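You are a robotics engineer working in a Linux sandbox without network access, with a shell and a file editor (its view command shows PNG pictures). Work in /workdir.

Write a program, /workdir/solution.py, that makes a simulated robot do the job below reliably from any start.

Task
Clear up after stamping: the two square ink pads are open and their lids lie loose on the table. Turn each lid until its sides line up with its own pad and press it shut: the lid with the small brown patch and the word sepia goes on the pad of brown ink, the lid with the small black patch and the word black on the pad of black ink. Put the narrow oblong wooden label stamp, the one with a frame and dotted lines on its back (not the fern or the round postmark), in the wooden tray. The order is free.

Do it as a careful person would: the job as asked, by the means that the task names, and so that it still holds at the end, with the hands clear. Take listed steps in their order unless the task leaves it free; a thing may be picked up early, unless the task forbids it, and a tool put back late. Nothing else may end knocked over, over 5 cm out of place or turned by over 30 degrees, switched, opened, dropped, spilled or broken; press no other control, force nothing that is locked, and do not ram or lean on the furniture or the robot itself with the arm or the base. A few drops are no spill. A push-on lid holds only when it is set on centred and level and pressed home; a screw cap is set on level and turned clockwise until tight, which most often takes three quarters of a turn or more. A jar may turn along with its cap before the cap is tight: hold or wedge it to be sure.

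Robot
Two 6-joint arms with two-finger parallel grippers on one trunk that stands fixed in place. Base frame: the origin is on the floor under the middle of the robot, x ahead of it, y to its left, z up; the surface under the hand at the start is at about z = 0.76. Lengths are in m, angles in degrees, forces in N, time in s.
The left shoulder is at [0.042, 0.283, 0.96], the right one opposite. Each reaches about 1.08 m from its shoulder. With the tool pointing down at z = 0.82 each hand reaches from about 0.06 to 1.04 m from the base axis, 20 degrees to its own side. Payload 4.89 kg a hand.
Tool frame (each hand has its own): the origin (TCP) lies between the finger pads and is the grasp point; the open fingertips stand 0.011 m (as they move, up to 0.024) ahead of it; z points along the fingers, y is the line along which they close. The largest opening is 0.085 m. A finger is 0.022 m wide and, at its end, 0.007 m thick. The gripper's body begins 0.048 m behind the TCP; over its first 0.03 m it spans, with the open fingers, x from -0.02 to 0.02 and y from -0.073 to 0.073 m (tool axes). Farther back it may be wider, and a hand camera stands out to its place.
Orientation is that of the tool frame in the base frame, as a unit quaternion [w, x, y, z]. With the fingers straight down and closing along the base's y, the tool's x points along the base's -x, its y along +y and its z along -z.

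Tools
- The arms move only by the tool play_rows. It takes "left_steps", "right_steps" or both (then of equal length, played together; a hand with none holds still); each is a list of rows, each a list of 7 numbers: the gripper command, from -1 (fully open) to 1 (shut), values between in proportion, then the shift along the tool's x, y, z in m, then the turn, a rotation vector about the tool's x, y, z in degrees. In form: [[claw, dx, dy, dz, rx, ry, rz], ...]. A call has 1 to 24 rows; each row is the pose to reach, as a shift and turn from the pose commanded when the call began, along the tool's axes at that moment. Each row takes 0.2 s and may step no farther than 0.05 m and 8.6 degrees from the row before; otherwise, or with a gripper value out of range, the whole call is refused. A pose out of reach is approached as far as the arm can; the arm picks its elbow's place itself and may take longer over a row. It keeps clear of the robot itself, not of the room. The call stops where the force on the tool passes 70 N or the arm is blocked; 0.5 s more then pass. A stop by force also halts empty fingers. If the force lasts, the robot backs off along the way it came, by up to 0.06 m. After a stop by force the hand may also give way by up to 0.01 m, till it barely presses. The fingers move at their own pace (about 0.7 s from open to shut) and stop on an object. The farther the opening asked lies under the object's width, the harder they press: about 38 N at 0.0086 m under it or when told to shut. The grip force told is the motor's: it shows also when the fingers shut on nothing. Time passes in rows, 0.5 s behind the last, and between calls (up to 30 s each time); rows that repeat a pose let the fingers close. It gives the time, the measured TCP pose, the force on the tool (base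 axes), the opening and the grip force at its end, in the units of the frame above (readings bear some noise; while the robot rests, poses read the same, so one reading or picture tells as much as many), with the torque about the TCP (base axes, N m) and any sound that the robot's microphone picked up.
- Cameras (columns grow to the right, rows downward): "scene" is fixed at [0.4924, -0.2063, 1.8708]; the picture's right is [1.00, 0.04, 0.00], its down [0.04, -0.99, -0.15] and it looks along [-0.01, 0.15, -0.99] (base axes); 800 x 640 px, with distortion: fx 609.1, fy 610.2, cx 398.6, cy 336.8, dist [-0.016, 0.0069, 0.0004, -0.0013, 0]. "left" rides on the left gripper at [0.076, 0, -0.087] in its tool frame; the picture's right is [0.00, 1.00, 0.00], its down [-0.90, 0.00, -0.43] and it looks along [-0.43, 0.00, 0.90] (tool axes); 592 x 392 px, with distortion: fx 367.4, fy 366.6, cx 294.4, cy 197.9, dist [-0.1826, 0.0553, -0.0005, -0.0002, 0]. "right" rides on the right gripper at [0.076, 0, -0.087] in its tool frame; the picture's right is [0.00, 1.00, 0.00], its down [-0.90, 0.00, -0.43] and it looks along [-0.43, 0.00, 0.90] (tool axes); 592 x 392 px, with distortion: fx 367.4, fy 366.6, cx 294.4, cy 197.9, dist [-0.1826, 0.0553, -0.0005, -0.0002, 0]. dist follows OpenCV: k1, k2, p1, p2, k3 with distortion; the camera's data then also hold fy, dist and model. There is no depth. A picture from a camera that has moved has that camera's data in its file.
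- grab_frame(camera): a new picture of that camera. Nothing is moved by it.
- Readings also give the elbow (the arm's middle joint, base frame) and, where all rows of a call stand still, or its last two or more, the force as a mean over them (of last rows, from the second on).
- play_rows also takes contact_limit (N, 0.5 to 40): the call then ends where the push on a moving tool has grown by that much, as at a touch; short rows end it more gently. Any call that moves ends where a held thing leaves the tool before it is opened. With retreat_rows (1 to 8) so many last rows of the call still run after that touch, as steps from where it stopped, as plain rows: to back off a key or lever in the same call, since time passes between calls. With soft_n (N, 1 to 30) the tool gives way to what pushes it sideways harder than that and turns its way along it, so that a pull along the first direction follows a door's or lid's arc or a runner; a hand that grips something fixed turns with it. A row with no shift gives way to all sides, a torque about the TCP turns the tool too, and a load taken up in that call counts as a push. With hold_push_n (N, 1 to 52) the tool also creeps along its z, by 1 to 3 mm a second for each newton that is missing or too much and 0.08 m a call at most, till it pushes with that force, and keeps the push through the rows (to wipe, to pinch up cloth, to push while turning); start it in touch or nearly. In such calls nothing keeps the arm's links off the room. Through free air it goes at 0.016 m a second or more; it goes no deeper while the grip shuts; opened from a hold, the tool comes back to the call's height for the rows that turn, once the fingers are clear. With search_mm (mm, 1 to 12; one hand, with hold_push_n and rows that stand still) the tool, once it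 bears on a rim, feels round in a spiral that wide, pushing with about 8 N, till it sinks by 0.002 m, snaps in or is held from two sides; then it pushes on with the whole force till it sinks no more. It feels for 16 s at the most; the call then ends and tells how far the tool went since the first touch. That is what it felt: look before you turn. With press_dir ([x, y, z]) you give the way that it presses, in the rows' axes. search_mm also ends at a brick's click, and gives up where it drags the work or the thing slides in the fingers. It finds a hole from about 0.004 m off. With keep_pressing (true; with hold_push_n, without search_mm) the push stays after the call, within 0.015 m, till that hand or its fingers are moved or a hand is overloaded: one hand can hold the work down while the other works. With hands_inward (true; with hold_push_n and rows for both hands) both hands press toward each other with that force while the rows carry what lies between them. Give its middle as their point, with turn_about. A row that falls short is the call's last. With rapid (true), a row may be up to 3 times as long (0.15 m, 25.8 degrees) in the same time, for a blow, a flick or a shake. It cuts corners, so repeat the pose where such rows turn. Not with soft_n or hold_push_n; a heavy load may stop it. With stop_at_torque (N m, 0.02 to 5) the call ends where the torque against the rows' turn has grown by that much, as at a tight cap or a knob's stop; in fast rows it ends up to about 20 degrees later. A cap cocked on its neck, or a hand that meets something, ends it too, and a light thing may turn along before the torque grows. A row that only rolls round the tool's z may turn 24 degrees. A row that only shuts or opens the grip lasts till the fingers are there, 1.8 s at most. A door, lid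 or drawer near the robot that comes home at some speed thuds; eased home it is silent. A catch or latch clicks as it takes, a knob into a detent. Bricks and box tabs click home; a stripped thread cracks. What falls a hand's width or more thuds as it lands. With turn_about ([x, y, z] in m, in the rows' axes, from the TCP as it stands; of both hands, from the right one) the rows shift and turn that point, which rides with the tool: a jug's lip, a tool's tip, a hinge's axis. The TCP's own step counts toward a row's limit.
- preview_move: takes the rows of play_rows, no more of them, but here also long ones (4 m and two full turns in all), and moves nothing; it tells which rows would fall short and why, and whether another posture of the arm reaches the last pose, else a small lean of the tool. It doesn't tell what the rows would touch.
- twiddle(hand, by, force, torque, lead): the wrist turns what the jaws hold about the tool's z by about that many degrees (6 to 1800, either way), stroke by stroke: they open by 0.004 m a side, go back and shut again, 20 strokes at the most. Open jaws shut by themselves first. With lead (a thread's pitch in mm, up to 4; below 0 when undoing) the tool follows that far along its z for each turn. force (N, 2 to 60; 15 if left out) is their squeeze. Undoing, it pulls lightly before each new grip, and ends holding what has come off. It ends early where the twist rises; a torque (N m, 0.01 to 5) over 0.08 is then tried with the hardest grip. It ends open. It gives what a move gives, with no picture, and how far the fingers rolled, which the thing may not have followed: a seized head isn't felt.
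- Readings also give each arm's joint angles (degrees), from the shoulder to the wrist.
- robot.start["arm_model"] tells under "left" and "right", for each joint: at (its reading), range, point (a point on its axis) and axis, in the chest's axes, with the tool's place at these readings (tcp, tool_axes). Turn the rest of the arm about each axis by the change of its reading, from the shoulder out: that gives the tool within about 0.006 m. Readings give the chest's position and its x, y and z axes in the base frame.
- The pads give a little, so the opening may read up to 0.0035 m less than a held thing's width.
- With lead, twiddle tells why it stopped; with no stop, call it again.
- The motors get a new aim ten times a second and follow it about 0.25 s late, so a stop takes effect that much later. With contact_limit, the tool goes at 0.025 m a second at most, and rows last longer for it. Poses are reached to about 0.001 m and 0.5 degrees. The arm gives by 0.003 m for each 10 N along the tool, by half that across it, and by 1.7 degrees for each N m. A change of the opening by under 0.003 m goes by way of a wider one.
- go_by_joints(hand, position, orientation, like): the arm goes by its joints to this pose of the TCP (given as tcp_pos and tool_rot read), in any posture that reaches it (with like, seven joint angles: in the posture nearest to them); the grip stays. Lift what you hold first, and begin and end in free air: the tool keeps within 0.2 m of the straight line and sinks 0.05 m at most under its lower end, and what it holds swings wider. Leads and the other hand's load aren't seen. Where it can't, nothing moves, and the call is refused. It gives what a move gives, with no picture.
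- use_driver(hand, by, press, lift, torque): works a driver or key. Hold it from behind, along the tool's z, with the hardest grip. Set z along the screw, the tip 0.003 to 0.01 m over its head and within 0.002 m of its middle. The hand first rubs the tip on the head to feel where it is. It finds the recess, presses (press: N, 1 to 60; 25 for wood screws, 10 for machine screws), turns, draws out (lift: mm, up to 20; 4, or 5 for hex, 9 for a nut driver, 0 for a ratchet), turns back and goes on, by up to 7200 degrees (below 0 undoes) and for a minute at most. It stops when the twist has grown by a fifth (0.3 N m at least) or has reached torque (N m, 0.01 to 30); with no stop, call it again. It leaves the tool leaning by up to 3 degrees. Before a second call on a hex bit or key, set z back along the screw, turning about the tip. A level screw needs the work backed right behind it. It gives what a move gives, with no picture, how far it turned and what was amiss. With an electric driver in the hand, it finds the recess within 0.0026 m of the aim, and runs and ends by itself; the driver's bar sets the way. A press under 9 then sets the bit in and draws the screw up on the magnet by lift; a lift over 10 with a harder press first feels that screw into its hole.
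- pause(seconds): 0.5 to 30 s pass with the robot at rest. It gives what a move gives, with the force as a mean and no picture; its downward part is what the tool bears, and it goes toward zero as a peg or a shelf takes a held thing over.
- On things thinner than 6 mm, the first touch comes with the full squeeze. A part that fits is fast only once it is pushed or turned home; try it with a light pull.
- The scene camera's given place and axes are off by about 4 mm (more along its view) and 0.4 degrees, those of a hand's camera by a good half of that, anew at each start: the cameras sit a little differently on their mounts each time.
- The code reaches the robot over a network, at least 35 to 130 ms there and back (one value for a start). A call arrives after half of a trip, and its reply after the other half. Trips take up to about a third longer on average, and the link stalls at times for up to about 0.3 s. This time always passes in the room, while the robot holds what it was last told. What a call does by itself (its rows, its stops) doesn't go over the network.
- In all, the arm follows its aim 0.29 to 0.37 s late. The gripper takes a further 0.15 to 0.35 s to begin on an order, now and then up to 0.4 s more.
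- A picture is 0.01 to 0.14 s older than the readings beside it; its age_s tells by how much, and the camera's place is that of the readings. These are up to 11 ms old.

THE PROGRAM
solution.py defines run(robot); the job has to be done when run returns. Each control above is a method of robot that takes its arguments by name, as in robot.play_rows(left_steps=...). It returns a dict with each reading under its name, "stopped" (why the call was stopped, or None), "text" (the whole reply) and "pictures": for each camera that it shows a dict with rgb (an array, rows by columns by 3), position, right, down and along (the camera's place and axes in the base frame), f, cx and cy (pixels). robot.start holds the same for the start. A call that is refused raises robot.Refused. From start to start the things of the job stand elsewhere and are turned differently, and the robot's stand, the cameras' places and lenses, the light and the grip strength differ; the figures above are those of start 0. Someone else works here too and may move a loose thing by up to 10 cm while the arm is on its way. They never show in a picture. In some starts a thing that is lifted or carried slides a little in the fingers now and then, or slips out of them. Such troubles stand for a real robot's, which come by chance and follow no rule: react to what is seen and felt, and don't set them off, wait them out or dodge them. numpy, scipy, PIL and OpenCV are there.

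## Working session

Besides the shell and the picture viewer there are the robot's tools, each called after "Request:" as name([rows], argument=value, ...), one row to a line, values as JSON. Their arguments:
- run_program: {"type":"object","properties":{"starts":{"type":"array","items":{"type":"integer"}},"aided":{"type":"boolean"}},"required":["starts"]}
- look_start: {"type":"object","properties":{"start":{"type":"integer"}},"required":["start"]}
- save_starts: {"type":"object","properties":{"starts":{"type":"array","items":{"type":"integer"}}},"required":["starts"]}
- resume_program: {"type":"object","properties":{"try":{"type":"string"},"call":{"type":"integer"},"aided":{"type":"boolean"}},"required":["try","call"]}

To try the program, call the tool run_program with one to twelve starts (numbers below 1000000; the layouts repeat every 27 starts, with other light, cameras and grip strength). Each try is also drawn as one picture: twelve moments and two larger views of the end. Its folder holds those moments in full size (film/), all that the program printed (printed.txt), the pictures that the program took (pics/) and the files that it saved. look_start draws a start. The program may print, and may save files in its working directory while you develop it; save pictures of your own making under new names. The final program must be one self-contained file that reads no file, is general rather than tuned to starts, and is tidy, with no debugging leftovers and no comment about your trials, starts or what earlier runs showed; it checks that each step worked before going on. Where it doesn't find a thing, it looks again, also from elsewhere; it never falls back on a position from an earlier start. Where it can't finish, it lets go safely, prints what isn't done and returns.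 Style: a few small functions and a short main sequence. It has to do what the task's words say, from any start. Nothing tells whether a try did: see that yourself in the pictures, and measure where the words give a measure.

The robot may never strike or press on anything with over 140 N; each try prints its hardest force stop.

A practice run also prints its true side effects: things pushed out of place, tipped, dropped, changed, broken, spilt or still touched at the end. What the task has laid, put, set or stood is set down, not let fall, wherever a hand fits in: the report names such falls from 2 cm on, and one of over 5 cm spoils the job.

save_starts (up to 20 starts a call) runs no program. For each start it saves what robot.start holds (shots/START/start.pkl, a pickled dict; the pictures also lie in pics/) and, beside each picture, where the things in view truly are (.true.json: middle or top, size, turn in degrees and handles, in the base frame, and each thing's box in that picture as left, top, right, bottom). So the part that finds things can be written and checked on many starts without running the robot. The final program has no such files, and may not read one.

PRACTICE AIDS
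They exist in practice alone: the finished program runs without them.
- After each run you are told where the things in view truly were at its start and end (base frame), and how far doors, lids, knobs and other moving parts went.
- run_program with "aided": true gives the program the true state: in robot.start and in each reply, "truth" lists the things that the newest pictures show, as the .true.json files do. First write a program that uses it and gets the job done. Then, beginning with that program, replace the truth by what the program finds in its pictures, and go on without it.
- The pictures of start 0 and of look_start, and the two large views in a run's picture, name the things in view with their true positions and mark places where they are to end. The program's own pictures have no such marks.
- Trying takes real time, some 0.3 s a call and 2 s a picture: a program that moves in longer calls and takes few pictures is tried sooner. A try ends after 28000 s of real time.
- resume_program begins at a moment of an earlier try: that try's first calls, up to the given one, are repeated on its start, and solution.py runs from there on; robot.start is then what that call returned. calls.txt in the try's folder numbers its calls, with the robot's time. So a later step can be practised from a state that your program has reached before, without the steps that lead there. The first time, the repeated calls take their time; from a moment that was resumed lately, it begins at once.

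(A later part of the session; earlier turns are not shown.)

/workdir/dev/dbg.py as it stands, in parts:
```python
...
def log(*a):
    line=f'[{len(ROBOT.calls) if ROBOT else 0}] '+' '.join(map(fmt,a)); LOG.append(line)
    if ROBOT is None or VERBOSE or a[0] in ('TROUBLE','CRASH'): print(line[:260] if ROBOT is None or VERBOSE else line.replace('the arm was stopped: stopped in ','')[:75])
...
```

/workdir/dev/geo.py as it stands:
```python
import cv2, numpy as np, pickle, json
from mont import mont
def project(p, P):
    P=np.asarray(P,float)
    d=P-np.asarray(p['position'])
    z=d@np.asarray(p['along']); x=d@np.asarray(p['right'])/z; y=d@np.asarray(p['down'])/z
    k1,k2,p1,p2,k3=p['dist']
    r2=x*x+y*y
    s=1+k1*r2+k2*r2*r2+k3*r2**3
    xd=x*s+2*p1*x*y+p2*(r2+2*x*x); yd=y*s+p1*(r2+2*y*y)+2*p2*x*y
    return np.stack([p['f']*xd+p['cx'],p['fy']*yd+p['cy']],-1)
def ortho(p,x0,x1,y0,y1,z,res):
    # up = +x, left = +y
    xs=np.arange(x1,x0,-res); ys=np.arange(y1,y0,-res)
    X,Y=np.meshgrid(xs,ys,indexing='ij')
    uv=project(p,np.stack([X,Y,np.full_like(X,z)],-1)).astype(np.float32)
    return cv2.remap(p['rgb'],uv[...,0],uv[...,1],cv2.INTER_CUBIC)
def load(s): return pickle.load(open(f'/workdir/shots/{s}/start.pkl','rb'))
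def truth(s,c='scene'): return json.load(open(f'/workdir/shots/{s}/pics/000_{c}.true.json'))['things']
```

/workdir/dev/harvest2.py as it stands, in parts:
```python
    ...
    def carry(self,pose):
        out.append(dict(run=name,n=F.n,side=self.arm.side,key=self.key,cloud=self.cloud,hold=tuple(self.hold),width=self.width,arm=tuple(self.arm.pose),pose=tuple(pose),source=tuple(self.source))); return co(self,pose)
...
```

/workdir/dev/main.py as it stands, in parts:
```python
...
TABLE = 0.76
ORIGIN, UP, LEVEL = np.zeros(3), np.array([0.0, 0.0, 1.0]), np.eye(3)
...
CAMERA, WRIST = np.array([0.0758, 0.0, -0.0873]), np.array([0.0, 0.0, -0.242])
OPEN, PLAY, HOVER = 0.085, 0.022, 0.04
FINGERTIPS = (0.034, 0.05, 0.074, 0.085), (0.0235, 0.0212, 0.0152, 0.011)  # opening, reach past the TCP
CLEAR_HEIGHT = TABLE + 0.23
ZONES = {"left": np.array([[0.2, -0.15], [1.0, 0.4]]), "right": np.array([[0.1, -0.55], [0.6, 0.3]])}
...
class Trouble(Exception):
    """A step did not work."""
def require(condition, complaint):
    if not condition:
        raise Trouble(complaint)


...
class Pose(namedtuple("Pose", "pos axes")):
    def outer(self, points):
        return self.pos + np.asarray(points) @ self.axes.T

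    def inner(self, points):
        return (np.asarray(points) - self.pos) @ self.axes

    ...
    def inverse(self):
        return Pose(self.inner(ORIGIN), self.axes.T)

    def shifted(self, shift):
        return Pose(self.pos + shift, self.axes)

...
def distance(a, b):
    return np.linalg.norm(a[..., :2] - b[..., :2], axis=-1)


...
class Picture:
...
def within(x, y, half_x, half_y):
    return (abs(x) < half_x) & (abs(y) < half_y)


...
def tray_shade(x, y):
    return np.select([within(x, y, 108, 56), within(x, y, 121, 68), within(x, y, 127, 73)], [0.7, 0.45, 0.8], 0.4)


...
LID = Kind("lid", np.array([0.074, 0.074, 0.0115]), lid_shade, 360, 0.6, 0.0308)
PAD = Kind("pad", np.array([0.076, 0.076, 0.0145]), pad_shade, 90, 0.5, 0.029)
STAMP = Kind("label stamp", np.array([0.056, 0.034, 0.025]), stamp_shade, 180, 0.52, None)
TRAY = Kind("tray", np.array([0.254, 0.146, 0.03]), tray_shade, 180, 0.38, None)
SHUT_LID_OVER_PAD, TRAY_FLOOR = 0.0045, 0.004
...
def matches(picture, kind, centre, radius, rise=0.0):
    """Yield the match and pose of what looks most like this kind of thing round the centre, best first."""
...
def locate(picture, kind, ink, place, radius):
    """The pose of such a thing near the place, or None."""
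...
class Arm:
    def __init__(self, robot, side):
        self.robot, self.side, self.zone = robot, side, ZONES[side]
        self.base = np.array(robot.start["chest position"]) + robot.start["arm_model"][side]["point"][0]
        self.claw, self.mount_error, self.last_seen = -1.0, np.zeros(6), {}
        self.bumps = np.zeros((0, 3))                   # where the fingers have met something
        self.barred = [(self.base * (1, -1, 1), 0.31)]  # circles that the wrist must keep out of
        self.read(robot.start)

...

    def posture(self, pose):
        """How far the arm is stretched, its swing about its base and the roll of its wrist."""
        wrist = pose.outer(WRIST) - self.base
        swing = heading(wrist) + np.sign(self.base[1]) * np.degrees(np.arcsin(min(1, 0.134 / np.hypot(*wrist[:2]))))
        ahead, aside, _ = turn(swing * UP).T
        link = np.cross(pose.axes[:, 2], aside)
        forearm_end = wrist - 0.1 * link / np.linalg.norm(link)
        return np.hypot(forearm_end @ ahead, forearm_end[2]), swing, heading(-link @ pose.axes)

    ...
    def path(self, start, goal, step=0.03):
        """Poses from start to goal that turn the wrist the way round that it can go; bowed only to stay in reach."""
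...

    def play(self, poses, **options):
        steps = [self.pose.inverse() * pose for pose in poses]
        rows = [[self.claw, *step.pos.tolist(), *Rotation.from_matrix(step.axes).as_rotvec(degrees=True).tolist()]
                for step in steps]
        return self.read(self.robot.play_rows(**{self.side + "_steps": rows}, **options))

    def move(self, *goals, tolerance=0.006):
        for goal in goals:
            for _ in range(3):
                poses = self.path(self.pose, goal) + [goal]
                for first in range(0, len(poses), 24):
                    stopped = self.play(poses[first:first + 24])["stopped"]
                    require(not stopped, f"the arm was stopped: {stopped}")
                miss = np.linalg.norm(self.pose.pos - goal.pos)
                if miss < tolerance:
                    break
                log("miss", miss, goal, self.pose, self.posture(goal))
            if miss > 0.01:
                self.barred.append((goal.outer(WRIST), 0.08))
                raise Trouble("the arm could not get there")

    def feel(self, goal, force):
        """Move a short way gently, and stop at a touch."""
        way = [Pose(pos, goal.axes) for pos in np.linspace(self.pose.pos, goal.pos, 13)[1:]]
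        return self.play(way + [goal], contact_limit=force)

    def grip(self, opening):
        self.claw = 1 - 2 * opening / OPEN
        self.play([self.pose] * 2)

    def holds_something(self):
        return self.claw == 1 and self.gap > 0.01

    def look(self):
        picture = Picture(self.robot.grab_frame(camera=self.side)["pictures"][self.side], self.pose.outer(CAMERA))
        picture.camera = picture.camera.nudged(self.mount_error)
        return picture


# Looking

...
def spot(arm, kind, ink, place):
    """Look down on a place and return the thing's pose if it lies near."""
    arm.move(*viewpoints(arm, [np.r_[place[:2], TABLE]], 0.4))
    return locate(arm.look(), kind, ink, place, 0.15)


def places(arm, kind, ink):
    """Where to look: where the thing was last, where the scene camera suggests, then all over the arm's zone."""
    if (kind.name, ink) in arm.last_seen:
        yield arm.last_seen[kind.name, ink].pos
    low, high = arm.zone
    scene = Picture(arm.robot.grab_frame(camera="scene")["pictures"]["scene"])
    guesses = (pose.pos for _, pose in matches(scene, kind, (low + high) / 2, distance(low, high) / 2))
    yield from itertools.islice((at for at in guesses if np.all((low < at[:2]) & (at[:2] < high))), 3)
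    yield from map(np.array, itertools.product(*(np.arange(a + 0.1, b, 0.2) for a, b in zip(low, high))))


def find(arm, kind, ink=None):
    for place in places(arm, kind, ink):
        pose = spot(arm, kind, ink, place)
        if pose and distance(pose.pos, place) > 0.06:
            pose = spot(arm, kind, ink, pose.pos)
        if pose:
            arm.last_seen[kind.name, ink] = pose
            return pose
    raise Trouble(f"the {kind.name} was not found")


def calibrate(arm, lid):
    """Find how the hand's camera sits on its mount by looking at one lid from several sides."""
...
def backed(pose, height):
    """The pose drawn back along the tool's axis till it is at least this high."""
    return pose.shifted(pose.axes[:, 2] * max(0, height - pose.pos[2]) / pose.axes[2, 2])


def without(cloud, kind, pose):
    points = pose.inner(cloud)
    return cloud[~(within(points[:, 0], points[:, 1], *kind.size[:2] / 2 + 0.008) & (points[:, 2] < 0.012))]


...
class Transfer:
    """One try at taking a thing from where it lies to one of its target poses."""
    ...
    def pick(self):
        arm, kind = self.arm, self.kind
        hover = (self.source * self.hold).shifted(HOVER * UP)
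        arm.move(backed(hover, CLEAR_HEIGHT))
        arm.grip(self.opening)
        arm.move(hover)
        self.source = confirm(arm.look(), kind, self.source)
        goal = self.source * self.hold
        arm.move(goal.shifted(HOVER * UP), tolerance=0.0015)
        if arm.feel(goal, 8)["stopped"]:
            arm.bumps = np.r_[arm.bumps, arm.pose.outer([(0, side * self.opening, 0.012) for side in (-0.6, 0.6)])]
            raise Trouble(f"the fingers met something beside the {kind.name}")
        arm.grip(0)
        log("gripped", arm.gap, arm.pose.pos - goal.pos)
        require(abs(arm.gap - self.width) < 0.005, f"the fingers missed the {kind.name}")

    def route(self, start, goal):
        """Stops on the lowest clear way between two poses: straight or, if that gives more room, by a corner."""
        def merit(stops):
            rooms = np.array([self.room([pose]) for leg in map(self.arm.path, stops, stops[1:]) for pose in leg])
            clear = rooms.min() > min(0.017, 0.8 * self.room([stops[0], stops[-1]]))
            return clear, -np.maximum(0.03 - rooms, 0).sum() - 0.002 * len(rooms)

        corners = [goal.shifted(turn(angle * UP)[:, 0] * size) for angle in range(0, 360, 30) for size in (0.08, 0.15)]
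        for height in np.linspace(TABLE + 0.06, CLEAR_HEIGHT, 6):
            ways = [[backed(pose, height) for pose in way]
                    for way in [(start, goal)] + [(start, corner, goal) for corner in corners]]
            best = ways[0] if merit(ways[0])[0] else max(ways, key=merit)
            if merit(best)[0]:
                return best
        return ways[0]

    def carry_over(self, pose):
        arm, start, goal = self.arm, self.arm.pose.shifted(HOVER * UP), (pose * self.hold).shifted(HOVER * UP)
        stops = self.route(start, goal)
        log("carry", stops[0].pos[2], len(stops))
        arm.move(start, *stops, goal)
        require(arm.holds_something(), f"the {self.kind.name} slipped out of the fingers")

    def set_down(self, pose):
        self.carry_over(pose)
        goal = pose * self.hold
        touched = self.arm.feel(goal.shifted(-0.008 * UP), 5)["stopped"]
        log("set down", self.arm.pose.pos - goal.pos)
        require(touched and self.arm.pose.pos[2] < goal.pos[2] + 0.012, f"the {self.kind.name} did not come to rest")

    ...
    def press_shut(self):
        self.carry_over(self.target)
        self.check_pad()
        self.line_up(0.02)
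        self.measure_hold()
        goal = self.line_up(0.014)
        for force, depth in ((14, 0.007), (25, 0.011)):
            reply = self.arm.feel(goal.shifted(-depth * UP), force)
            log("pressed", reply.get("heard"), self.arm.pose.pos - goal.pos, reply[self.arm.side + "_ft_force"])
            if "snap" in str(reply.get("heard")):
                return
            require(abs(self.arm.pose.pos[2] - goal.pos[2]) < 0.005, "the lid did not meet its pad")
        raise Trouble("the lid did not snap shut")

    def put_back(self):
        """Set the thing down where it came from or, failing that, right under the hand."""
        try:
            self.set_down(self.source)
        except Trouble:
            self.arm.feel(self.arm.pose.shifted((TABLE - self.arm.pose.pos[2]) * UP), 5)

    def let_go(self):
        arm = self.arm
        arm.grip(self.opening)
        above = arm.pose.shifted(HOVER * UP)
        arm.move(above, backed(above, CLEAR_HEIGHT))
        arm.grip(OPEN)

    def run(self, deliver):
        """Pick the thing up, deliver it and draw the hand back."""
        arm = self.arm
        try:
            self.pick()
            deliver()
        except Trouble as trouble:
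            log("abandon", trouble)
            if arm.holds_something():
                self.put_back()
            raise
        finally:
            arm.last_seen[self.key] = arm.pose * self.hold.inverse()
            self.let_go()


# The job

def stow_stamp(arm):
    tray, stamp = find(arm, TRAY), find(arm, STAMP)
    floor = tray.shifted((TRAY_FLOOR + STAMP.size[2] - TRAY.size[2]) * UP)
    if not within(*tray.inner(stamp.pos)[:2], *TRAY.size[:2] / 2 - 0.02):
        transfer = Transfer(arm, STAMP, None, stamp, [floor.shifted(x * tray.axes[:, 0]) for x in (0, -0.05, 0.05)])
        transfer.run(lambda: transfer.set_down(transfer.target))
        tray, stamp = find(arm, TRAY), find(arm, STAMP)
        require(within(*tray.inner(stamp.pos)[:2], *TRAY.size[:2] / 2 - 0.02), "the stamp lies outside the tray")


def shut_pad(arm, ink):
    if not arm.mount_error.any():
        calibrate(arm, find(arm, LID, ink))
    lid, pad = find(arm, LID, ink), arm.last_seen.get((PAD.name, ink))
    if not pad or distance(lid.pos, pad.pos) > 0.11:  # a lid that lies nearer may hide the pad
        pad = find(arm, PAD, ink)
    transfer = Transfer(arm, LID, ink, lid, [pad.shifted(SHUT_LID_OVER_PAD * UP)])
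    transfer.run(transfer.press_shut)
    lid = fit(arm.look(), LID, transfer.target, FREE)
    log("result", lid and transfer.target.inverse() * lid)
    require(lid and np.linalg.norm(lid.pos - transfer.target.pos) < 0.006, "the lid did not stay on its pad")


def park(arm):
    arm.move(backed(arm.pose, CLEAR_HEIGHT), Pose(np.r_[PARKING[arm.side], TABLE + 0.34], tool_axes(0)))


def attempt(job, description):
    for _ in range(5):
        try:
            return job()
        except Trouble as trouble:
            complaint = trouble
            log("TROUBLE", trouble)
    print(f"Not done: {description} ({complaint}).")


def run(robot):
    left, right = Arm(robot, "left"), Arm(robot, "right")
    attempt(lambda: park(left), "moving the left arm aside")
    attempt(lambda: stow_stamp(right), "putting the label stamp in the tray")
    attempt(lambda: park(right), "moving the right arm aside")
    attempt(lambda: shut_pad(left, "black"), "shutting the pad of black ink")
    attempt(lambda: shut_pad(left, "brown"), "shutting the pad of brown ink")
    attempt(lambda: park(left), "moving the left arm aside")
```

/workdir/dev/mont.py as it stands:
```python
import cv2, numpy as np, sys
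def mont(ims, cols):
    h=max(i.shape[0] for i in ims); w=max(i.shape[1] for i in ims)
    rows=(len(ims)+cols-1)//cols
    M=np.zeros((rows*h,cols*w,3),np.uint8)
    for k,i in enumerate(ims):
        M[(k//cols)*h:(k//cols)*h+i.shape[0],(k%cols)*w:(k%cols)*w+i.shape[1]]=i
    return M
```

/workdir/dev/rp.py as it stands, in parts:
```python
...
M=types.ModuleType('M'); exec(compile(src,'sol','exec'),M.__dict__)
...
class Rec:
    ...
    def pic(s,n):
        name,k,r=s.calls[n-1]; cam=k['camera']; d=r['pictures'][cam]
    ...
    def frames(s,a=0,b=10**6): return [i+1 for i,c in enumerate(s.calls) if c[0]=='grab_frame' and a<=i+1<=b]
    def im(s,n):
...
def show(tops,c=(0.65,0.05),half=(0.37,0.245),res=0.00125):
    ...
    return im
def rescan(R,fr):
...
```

```bash
cd /workdir/dev && python - <<'EOF'
from rp import *
R=Rec('013_start45'); print('\n'.join(l[:100] for l in R.log.split('\n')[:14]))
ims=[]
for a,b in ((9,32),(37,60),(65,92)):
    fr=R.frames(a,b); print(fr)
    pics=[R.pic(n) for n in fr]
    t=rescan(R,fr); ims.append(show(t,c=(0.3,-0.1),half=(0.35,0.45),res=0.0018))
ims+=[cv2.resize(R.im(n),None,fx=0.65,fy=0.65) for n in R.frames(9,32)[1:4]]
cv2.imwrite('m0.png',mont(ims,3)[:760])
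EOF
```

```text
[5] match tray 0.638 (0.3719 -0.3768 0.7900 | 99.0 0.0 0.0)
[8] match label stamp 0.732 (0.2174 0.1193 0.7850 | 96.0 0.0 0.0)
[32] TROUBLE there is no room for the hand at the label stamp or where it goes
[34] match tray 0.629 (0.3719 -0.3768 0.7900 | 99.0 0.0 0.0)
[36] match label stamp 0.776 (0.2174 0.1183 0.7850 | 96.0 0.0 0.0)
[60] TROUBLE there is no room for the hand at the label stamp or where it goes
[62] match tray 0.645 (0.3719 -0.3768 0.7900 | 99.0 0.0 0.0)
[63] miss 0.008 (0.2368 0.1376 1.0520 | -135.0 -20.0 -180.0) (0.2433 0.1355 1.0555 | -135.2 -19.9 17
[65] match label stamp 0.768 (0.2174 0.1193 0.7850 | 96.0 0.0 0.0)
[89] plan 42 (-5 0 0.011 0.035)
[93] confirm 0.675 (0.2157 0.1227 0.7880 | 96.0 0.0 0.0)
[96] gripped 0.034 [-0.0006  0.0009 -0.0022]
[96] carry 0.829 2
[102] reply stopped in row 12 (right hand): the force on the tool changed by as mu None
[10, 12, 14, 16, 18, 20, 22, 24, 26, 28, 30, 32]
[38, 40, 42, 44, 46, 48, 50, 52, 54, 56, 58, 60]
[65, 67, 69, 71, 73, 75, 77, 79, 81, 83, 85, 87, 89]
```

View /workdir/dev/m0.png

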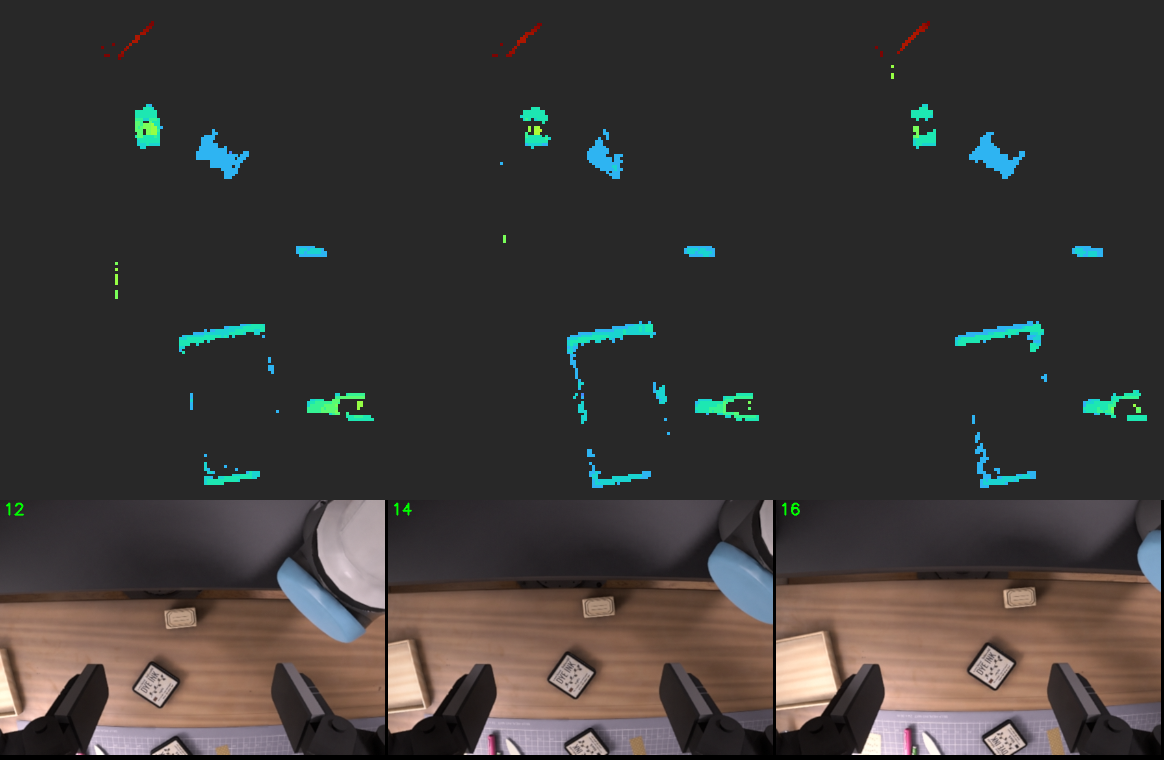

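```bash
cd /workdir && cat runs/014_start42/printed.txt; python -c "
import cv2
im=cv2.imread('runs/014_start42/carry.png'); cv2.imwrite('dev/m0.png',cv2.resize(im,None,fx=0.6,fy=0.6,interpolation=cv2.INTER_AREA))"; cd dev; python - <<'EOF'
from rp import *
R=Rec('013_start42')
for n in range(55,64):
    r=R.calls[n-1][2]; print(n,r['time_s'],r['right_finger_gap'],r['right_grasp_force'],r['right_ft_force'],r['right_ft_torque'],r.get('heard'))
EOF
```

```text
55 96.5 0.0566 0.0 [0.3, 1.3, 0.4] [-0.03, 0.01, -0.02] None
56 99.9 0.0566 0.1 [-1.0, -0.5, -0.2] [-0.02, -0.01, 0.02] None
57 101.6 0.0338 23.8 [0.5, -0.6, 0.6] [0.01, -0.02, 0.02] None
58 103.0 0.0338 23.6 [0.4, 0.8, -1.0] [-0.02, 0.04, 0.0] None
59 104.2 0.0338 24.2 [0.1, -0.8, -0.4] [0.02, -0.04, 0.02] None
60 106.6 0.0338 24.2 [0.0, 0.2, -0.7] [0.0, -0.06, -0.01] None
61 107.7 0.0338 23.7 [-0.1, 1.5, 0.9] [0.05, -0.02, 0.03] None
62 109.3 0.0 19.4 [0.4, 0.6, 0.1] [0.0, 0.03, 0.02] None
63 111.3 0.056 0.0 [-0.3, 0.2, 0.3] [-0.03, 0.02, -0.01] None
```

View /workdir/dev/m0.png

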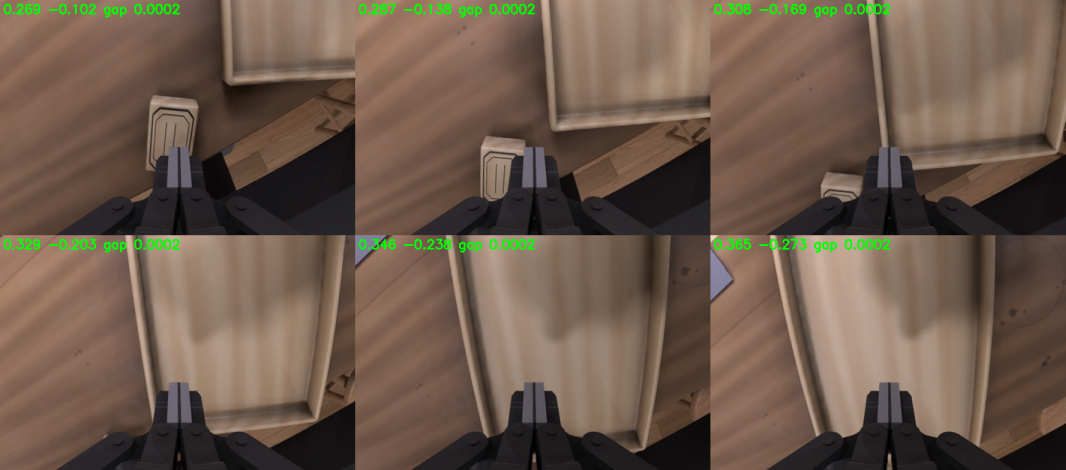

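```bash
cd /workdir && ls runs/013_start42/film; cd dev; python - <<'EOF'
from rp import *
R=Rec('013_start42'); print('\n'.join(l[:90] for l in R.log.split('\n') if 'match tray' in l))
print(R.calls[59][1]['right_steps'][-1], R.calls[59][2]['text'][-300:])
import glob
fs=sorted(glob.glob('/workdir/runs/013_start42/film/*.png'))[2:6]
cv2.imwrite('m0.png',mont([cv2.imread(f) for f in fs],2))
from geo import truth
print([t for t in truth(15) if 'tray' in t['name']])
EOF
```

```text
00_0s.png
01_24s.png
02_59s.png
03_97s.png
04_123s.png
05_162s.png
06_194s.png
07_255s.png
08_303s.png
09_369s.png
10_412s.png
11_491s.png
[5] match tray 0.545 (0.3755 -0.2783 0.7900 | 153.0 0.0 0.0)
[34] match tray 0.572 (0.3682 -0.2747 0.7900 | 153.0 0.0 0.0)
[68] match tray 0.527 (0.3536 -0.3841 0.7900 | 162.0 0.0 0.0)
[70] match tray 0.522 (0.3536 -0.3878 0.7900 | 162.0 0.0 0.0)
[94] match tray 0.533 (0.3536 -0.3841 0.7900 | 162.0 0.0 0.0)
[118] match tray 0.561 (0.3536 -0.3841 0.7900 | 162.0 0.0 0.0)
[150] match tray 0.549 (0.3609 -0.3878 0.7900 | 162.0 0.0 0.0)
[1.0, 0.1771381054394594, 0.0902258476191724, 0.010372586278723173, 0.5609656564802731, 0.3266191810389617, -6.111185392403929] ht_grasp_force: 24.2
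right_joint angles: [4.7, -4.8, 0.0, 148.0, 147.4, 92.8, -148.8]
right_elbow: [0.027, -0.4149, 1.3816]
right joints allow a turn about the tool's z of: [320.0, -20.0]
chest position: [-0.0001, 0.0003, 0.9601]
chest axes: [[1.0, 0.0, 0.0001], [0.0, 1.0, 0.0], [-0.0001, 0.0, 1.0]]
[{'name': 'paper tray', 'top': [0.367, -0.279, 0.764], 'size': [0.136, 0.246], 'yaw': -118.0}, {'name': 'wooden tray', 'centre': [0.367, -0.279, 0.771], 'size': [0.15, 0.26, 0.022], 'yaw': -118.0, 'tilt': 0, 'foot_top_z': [0.76, 0.782], 'box': [490, 258, 583, 398]}]
```

View /workdir/dev/m0.png

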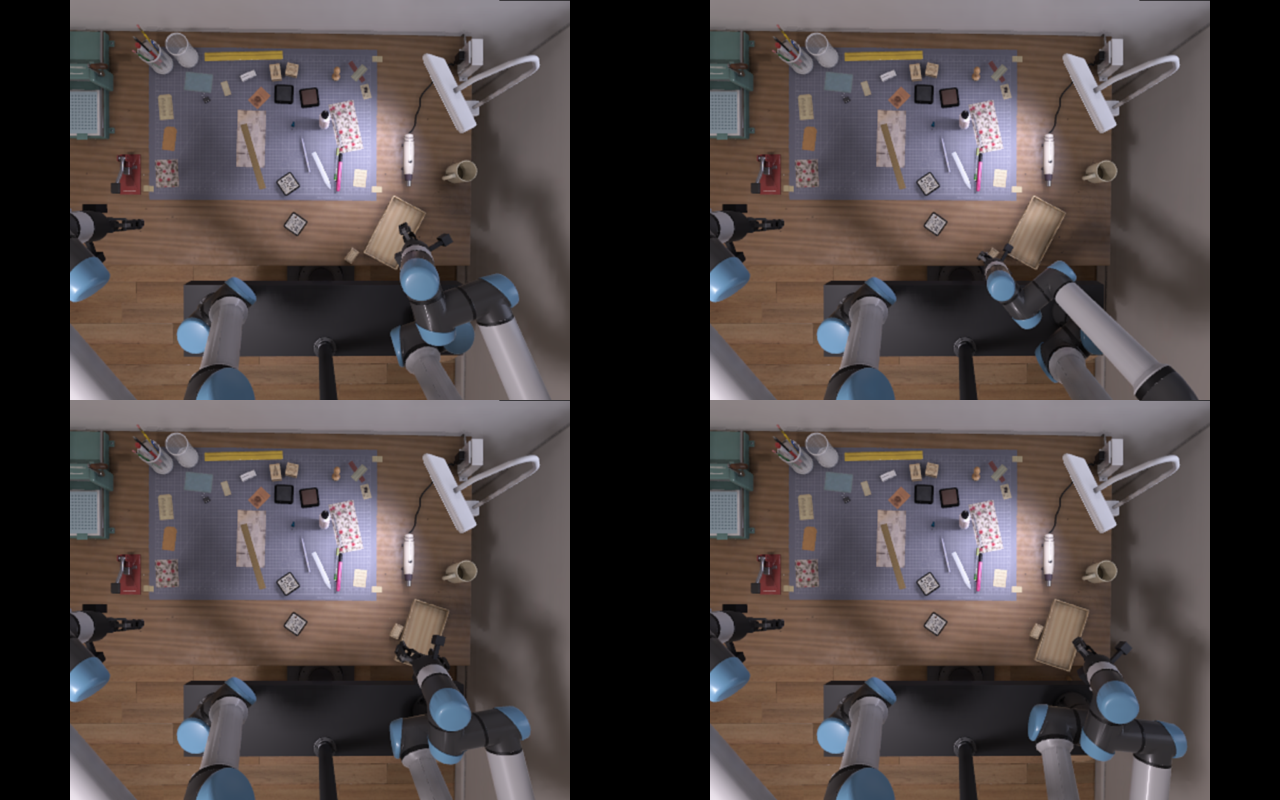

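```bash
cd /workdir/dev && python - <<'EOF'
s=open('main.py').read()
def rep(a,b):
    global s
    assert s.count(a)==1,(s.count(a),a); s=s.replace(a,b)
def between(a,b,new):
    global s
    i=s.index(a); j=s.index(b,i); s=s[:i]+new+s[j:]
rep("CLEAR_HEIGHT = TABLE + 0.23","CARRY_HEIGHT, CLEAR_HEIGHT = TABLE + 0.095, TABLE + 0.23")
rep("np.linspace(TABLE + 0.06, CLEAR_HEIGHT, 6)","np.linspace(CARRY_HEIGHT, CLEAR_HEIGHT, 5)")
rep("within(x, y, 108, 56), within(x, y, 121, 68), within(x, y, 127, 73)","within(x, y, 110, 57), within(x, y, 124, 69), within(x, y, 130, 75)")
rep("np.array([0.254, 0.146, 0.03])","np.array([0.26, 0.15, 0.022])")
between("        self.claw, self.mount_error, self.last_seen = ","    def posture(",'''        self.claw, self.held, self.snapped, self.mount_error, self.last_seen = -1.0, 0.0, False, np.zeros(6), {}
        self.bumps = np.zeros((0, 3))  # where the fingers have met something
        self.barred = [(self.base, 0.24), (self.base * (1, -1, 1), 0.31)]  # circles that the wrist keeps out of
        self.read(robot.start)

    def read(self, reply):
        axes = Rotation.from_quat(np.roll(reply[self.side + "_tool_rot"], -1)).as_matrix()
        self.pose, self.gap = Pose(np.array(reply[self.side + "_tcp_pos"]), axes), reply[self.side + "_finger_gap"]
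        self.snapped |= "snap" in str(reply.get("heard"))

''')
between("    def play(","    def look(",'''    def play(self, poses, **options):
        """Go through the poses and return why the arm was stopped, if it was."""
        steps = [self.pose.inverse() * pose for pose in poses]
        rows = [[self.claw, *step.pos.tolist(), *Rotation.from_matrix(step.axes).as_rotvec(degrees=True).tolist()]
                for step in steps]
        try:
            reply = self.robot.play_rows(**{self.side + "_steps": rows}, **options)
        except self.robot.Refused as refusal:
            raise Trouble(f"a move was refused: {refusal}") from refusal
        self.read(reply)
        if self.held and self.gap < self.held - 0.006:
            self.held = 0.0
            raise Trouble("it slipped out of the fingers")
        return reply["stopped"]

    def move(self, *goals, tolerance=0.006):
        for goal in goals:
            for _ in range(5):
                poses = self.path(self.pose, goal) + [goal]
                stopped = self.play(poses[:24])
                require(not stopped, f"the arm was stopped: {stopped}")
                miss = np.linalg.norm(self.pose.pos - goal.pos) if len(poses) <= 24 else np.inf
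                if miss < tolerance:
                    break
                log("miss", miss, goal, self.pose, self.posture(goal))
            if miss > 0.01:
                self.barred.append((goal.outer(WRIST), 0.08))
                raise Trouble("the arm could not get there")

    def feel(self, goal, force):
        """Move a short way gently, and tell whether a touch ended it."""
        way = [Pose(pos, goal.axes) for pos in np.linspace(self.pose.pos, goal.pos, 13)[1:]]
        return bool(self.play(way + [goal], contact_limit=force))

    def grip(self, opening):
        self.claw, self.held = 1 - 2 * opening / OPEN, 0.0
        self.play([self.pose] * 2)
        if opening == 0:
            self.held = self.gap

''')
rep("return locate(arm.look(), kind, ink, place, 0.15)","return locate(arm.look(), kind, ink, place, 0.25)")
between("    low, high = arm.zone","def find(",'''    (low, high), middle = arm.zone, arm.zone.mean(0)
    scene = Picture(arm.robot.grab_frame(camera="scene")["pictures"]["scene"])
    guesses = (pose.pos for _, pose in matches(scene, kind, middle, distance(low, middle)))
    yield from itertools.islice((at for at in guesses if np.all((low < at[:2]) & (at[:2] < high))), 3)
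    spots = itertools.product(*(np.arange(a + 0.1, b, 0.2) for a, b in zip(low, high)))
    yield from sorted(map(np.array, spots), key=lambda at: distance(at, middle))


''')
rep("(points[:, 2] < 0.012))]","(points[:, 2] < 0.05))]")
rep('if arm.feel(goal, 8)["stopped"]:','if arm.feel(goal, 8):')
rep('''        require(abs(arm.gap - self.width) < 0.005, f"the fingers missed the {kind.name}")
''','''        if abs(arm.gap - self.width) > 0.005:
            arm.grip(self.opening)
            raise Trouble(f"the fingers missed the {kind.name}")
''')
rep('''        arm.move(start, *stops, goal)
        require(arm.holds_something(), f"the {self.kind.name} slipped out of the fingers")
''','''        arm.move(start, *stops, goal)
''')
rep('''self.arm.feel(goal.shifted(-0.008 * UP), 5)["stopped"]''','''self.arm.feel(goal.shifted(-0.008 * UP), 5)''')
between("            reply = self.arm.feel(","            require(abs(self.arm.pose.pos[2]",'''            self.arm.feel(goal.shifted(-depth * UP), force)
            log("pressed", self.arm.snapped, self.arm.pose.pos - goal.pos)
            if self.arm.snapped:
                return
''')
between("    def put_back(","# The job",'''    def put_back(self):
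        """Set the thing down where it came from or, failing that, right under the hand."""
        try:
            self.set_down(self.source)
        except Trouble:
            if self.arm.held:
                self.arm.feel(self.arm.pose.shifted((TABLE - self.arm.pose.pos[2]) * UP), 5)

    def let_go(self):
        arm = self.arm
        arm.last_seen[self.key] = arm.pose * self.hold.inverse()
        if arm.held:
            arm.grip(self.opening)
        above = arm.pose.shifted(HOVER * UP)
        arm.move(above, backed(above, CLEAR_HEIGHT))
        arm.grip(OPEN)

    def run(self, deliver):
        """Pick the thing up, deliver it and draw the hand back."""
        try:
            self.pick()
            deliver()
        except Trouble as trouble:
            log("abandon", trouble)
            if self.arm.held and not self.arm.snapped:
                self.put_back()
            raise
        finally:
            self.let_go()


''')
between("def stow_stamp(","def park(",'''def stow_stamp(arm):
    floor = find(arm, TRAY).shifted((TRAY_FLOOR + STAMP.size[2] - TRAY.size[2]) * UP)
    targets = [floor.shifted(along * floor.axes[:, 0]) for along in (0, -0.05, 0.05)]
    transfer = Transfer(arm, STAMP, None, find(arm, STAMP), targets)
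    transfer.run(lambda: transfer.set_down(transfer.target))
    x, y, _ = find(arm, TRAY).inner(find(arm, STAMP).pos)
    require(within(x, y, *TRAY.size[:2] / 2 - 0.02), "the stamp lies outside the tray")


def shut_pad(arm, ink):
    if not arm.mount_error.any():
        calibrate(arm, find(arm, LID, ink))
    if not arm.snapped:
        lid, pad = find(arm, LID, ink), arm.last_seen.get((PAD.name, ink))
        if not pad or distance(lid.pos, pad.pos) > 0.11:  # a lid that lies nearer may hide the pad
            pad = find(arm, PAD, ink)
        transfer = Transfer(arm, LID, ink, lid, [pad.shifted(SHUT_LID_OVER_PAD * UP)])
        transfer.run(transfer.press_shut)
    lid, pad = find(arm, LID, ink), arm.last_seen[PAD.name, ink]
    log("result", pad.inverse() * lid)
    require(distance(lid.pos, pad.pos) < 0.03, "the lid is not on its pad")


''')
rep("for _ in range(5):\n        try:","for _ in range(8):\n        try:")
rep('''    attempt(lambda: shut_pad(left, "black"), "shutting the pad of black ink")
    attempt(lambda: shut_pad(left, "brown"), "shutting the pad of brown ink")
''','''    for ink in ("black", "brown"):
        left.snapped = False
        attempt(lambda: shut_pad(left, ink), f"shutting the pad of {ink} ink")
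''')
open('main.py','w').write(s)
EOF
grep -n "holds_something" main.py; cat > t10.py <<'EOF'
from rp import *
import glob,os,time
M.log=lambda *a:None
res={}
for d in sorted(glob.glob('/workdir/runs/013_*')):
    R=Rec(os.path.basename(d)); a={s:M.Arm(R,s) for s in('left','right')}; dist=[]
    for n,k,r in R.calls:
        if n!='grab_frame':
            for x in a.values(): x.read(r); dist.append(M.distance(x.pose.outer(M.WRIST),x.base))
    line=f'{os.path.basename(d)} wrist>={min(dist):.2f} '
    for kind in (M.TRAY,M.STAMP):
        for m in list(re.finditer(r'\[(\d+)\] match %s ([\d.]+) \(([-\d.]+) ([-\d.]+)'%kind.name,R.log))[:1]+list(re.finditer(r'\[(\d+)\] match %s ([\d.]+) \(([-\d.]+) ([-\d.]+)'%kind.name,R.log))[-1:]:
            t0=time.time(); g=M.matches(R.pic(int(m[1])),kind,np.array([float(m[3]),float(m[4])]),0.25); b=[next(g)[0] for _ in range(2)]
            line+=f'| {kind.name[:5]} {m[2]}>{b[0]:.2f}/{b[1]:.2f} '
    print(line,f'{time.time()-t0:.1f}s',flush=True)
EOF
python t10.py
```

```text
013_start40 wrist>=0.21 | tray 0.537>0.52/0.30 | tray 0.548>0.55/0.25 | label 0.783>0.87/0.41 | label 0.613>0.66/0.38  1.9s
013_start41 wrist>=0.20 | tray 0.492>0.56/0.27 | tray 0.522>0.54/0.27 | label 0.712>0.75/0.41 | label 0.524>0.59/0.47  2.1s
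013_start42 wrist>=0.18 | tray 0.545>0.57/0.19 | tray 0.549>0.58/0.26 | label 0.757>0.82/0.40 | label 0.693>0.73/0.40  2.1s
013_start43 wrist>=0.14 | tray 0.523>0.59/0.26 | tray 0.547>0.57/0.26 | label 0.759>0.82/0.45 | label 0.587>0.60/0.40  2.0s
013_start44 wrist>=0.18 | tray 0.568>0.63/0.26 | tray 0.595>0.60/0.26 | label 0.731>0.79/0.36 | label 0.644>0.70/0.39  2.3s
013_start45 wrist>=0.20 | tray 0.638>0.64/0.24 | tray 0.643>0.63/0.27 | label 0.732>0.77/0.45 | label 0.584>0.64/0.36  2.3s
013_start47 wrist>=0.15 | tray 0.603>0.68/0.27 | tray 0.645>0.64/0.27 | label 0.687>0.74/0.37 | label 0.681>0.73/0.33  2.3s
013_start48 wrist>=0.18 | tray 0.293>0.26/0.22 | tray 0.232>0.29/0.23  0.8s
013_start50 wrist>=0.17 | tray 0.587>0.58/0.27 | tray 0.554>0.54/0.28 | label 0.751>0.78/0.43 | label 0.527>0.57/0.37  2.2s
013_start52 wrist>=0.18 | tray 0.552>0.59/0.25 | tray 0.509>0.56/0.25 | label 0.767>0.84/0.42 | label 0.627>0.68/0.41  2.0s
013_start53 wrist>=0.13 | tray 0.582>0.60/0.23 | tray 0.590>0.57/0.23 | label 0.835>0.87/0.34 | label 0.673>0.74/0.40  1.9s
013_start56 wrist>=0.22 | tray 0.598>0.62/0.31 | tray 0.611>0.60/0.27 | label 0.747>0.80/0.42 | label 0.693>0.75/0.35  2.2s
```

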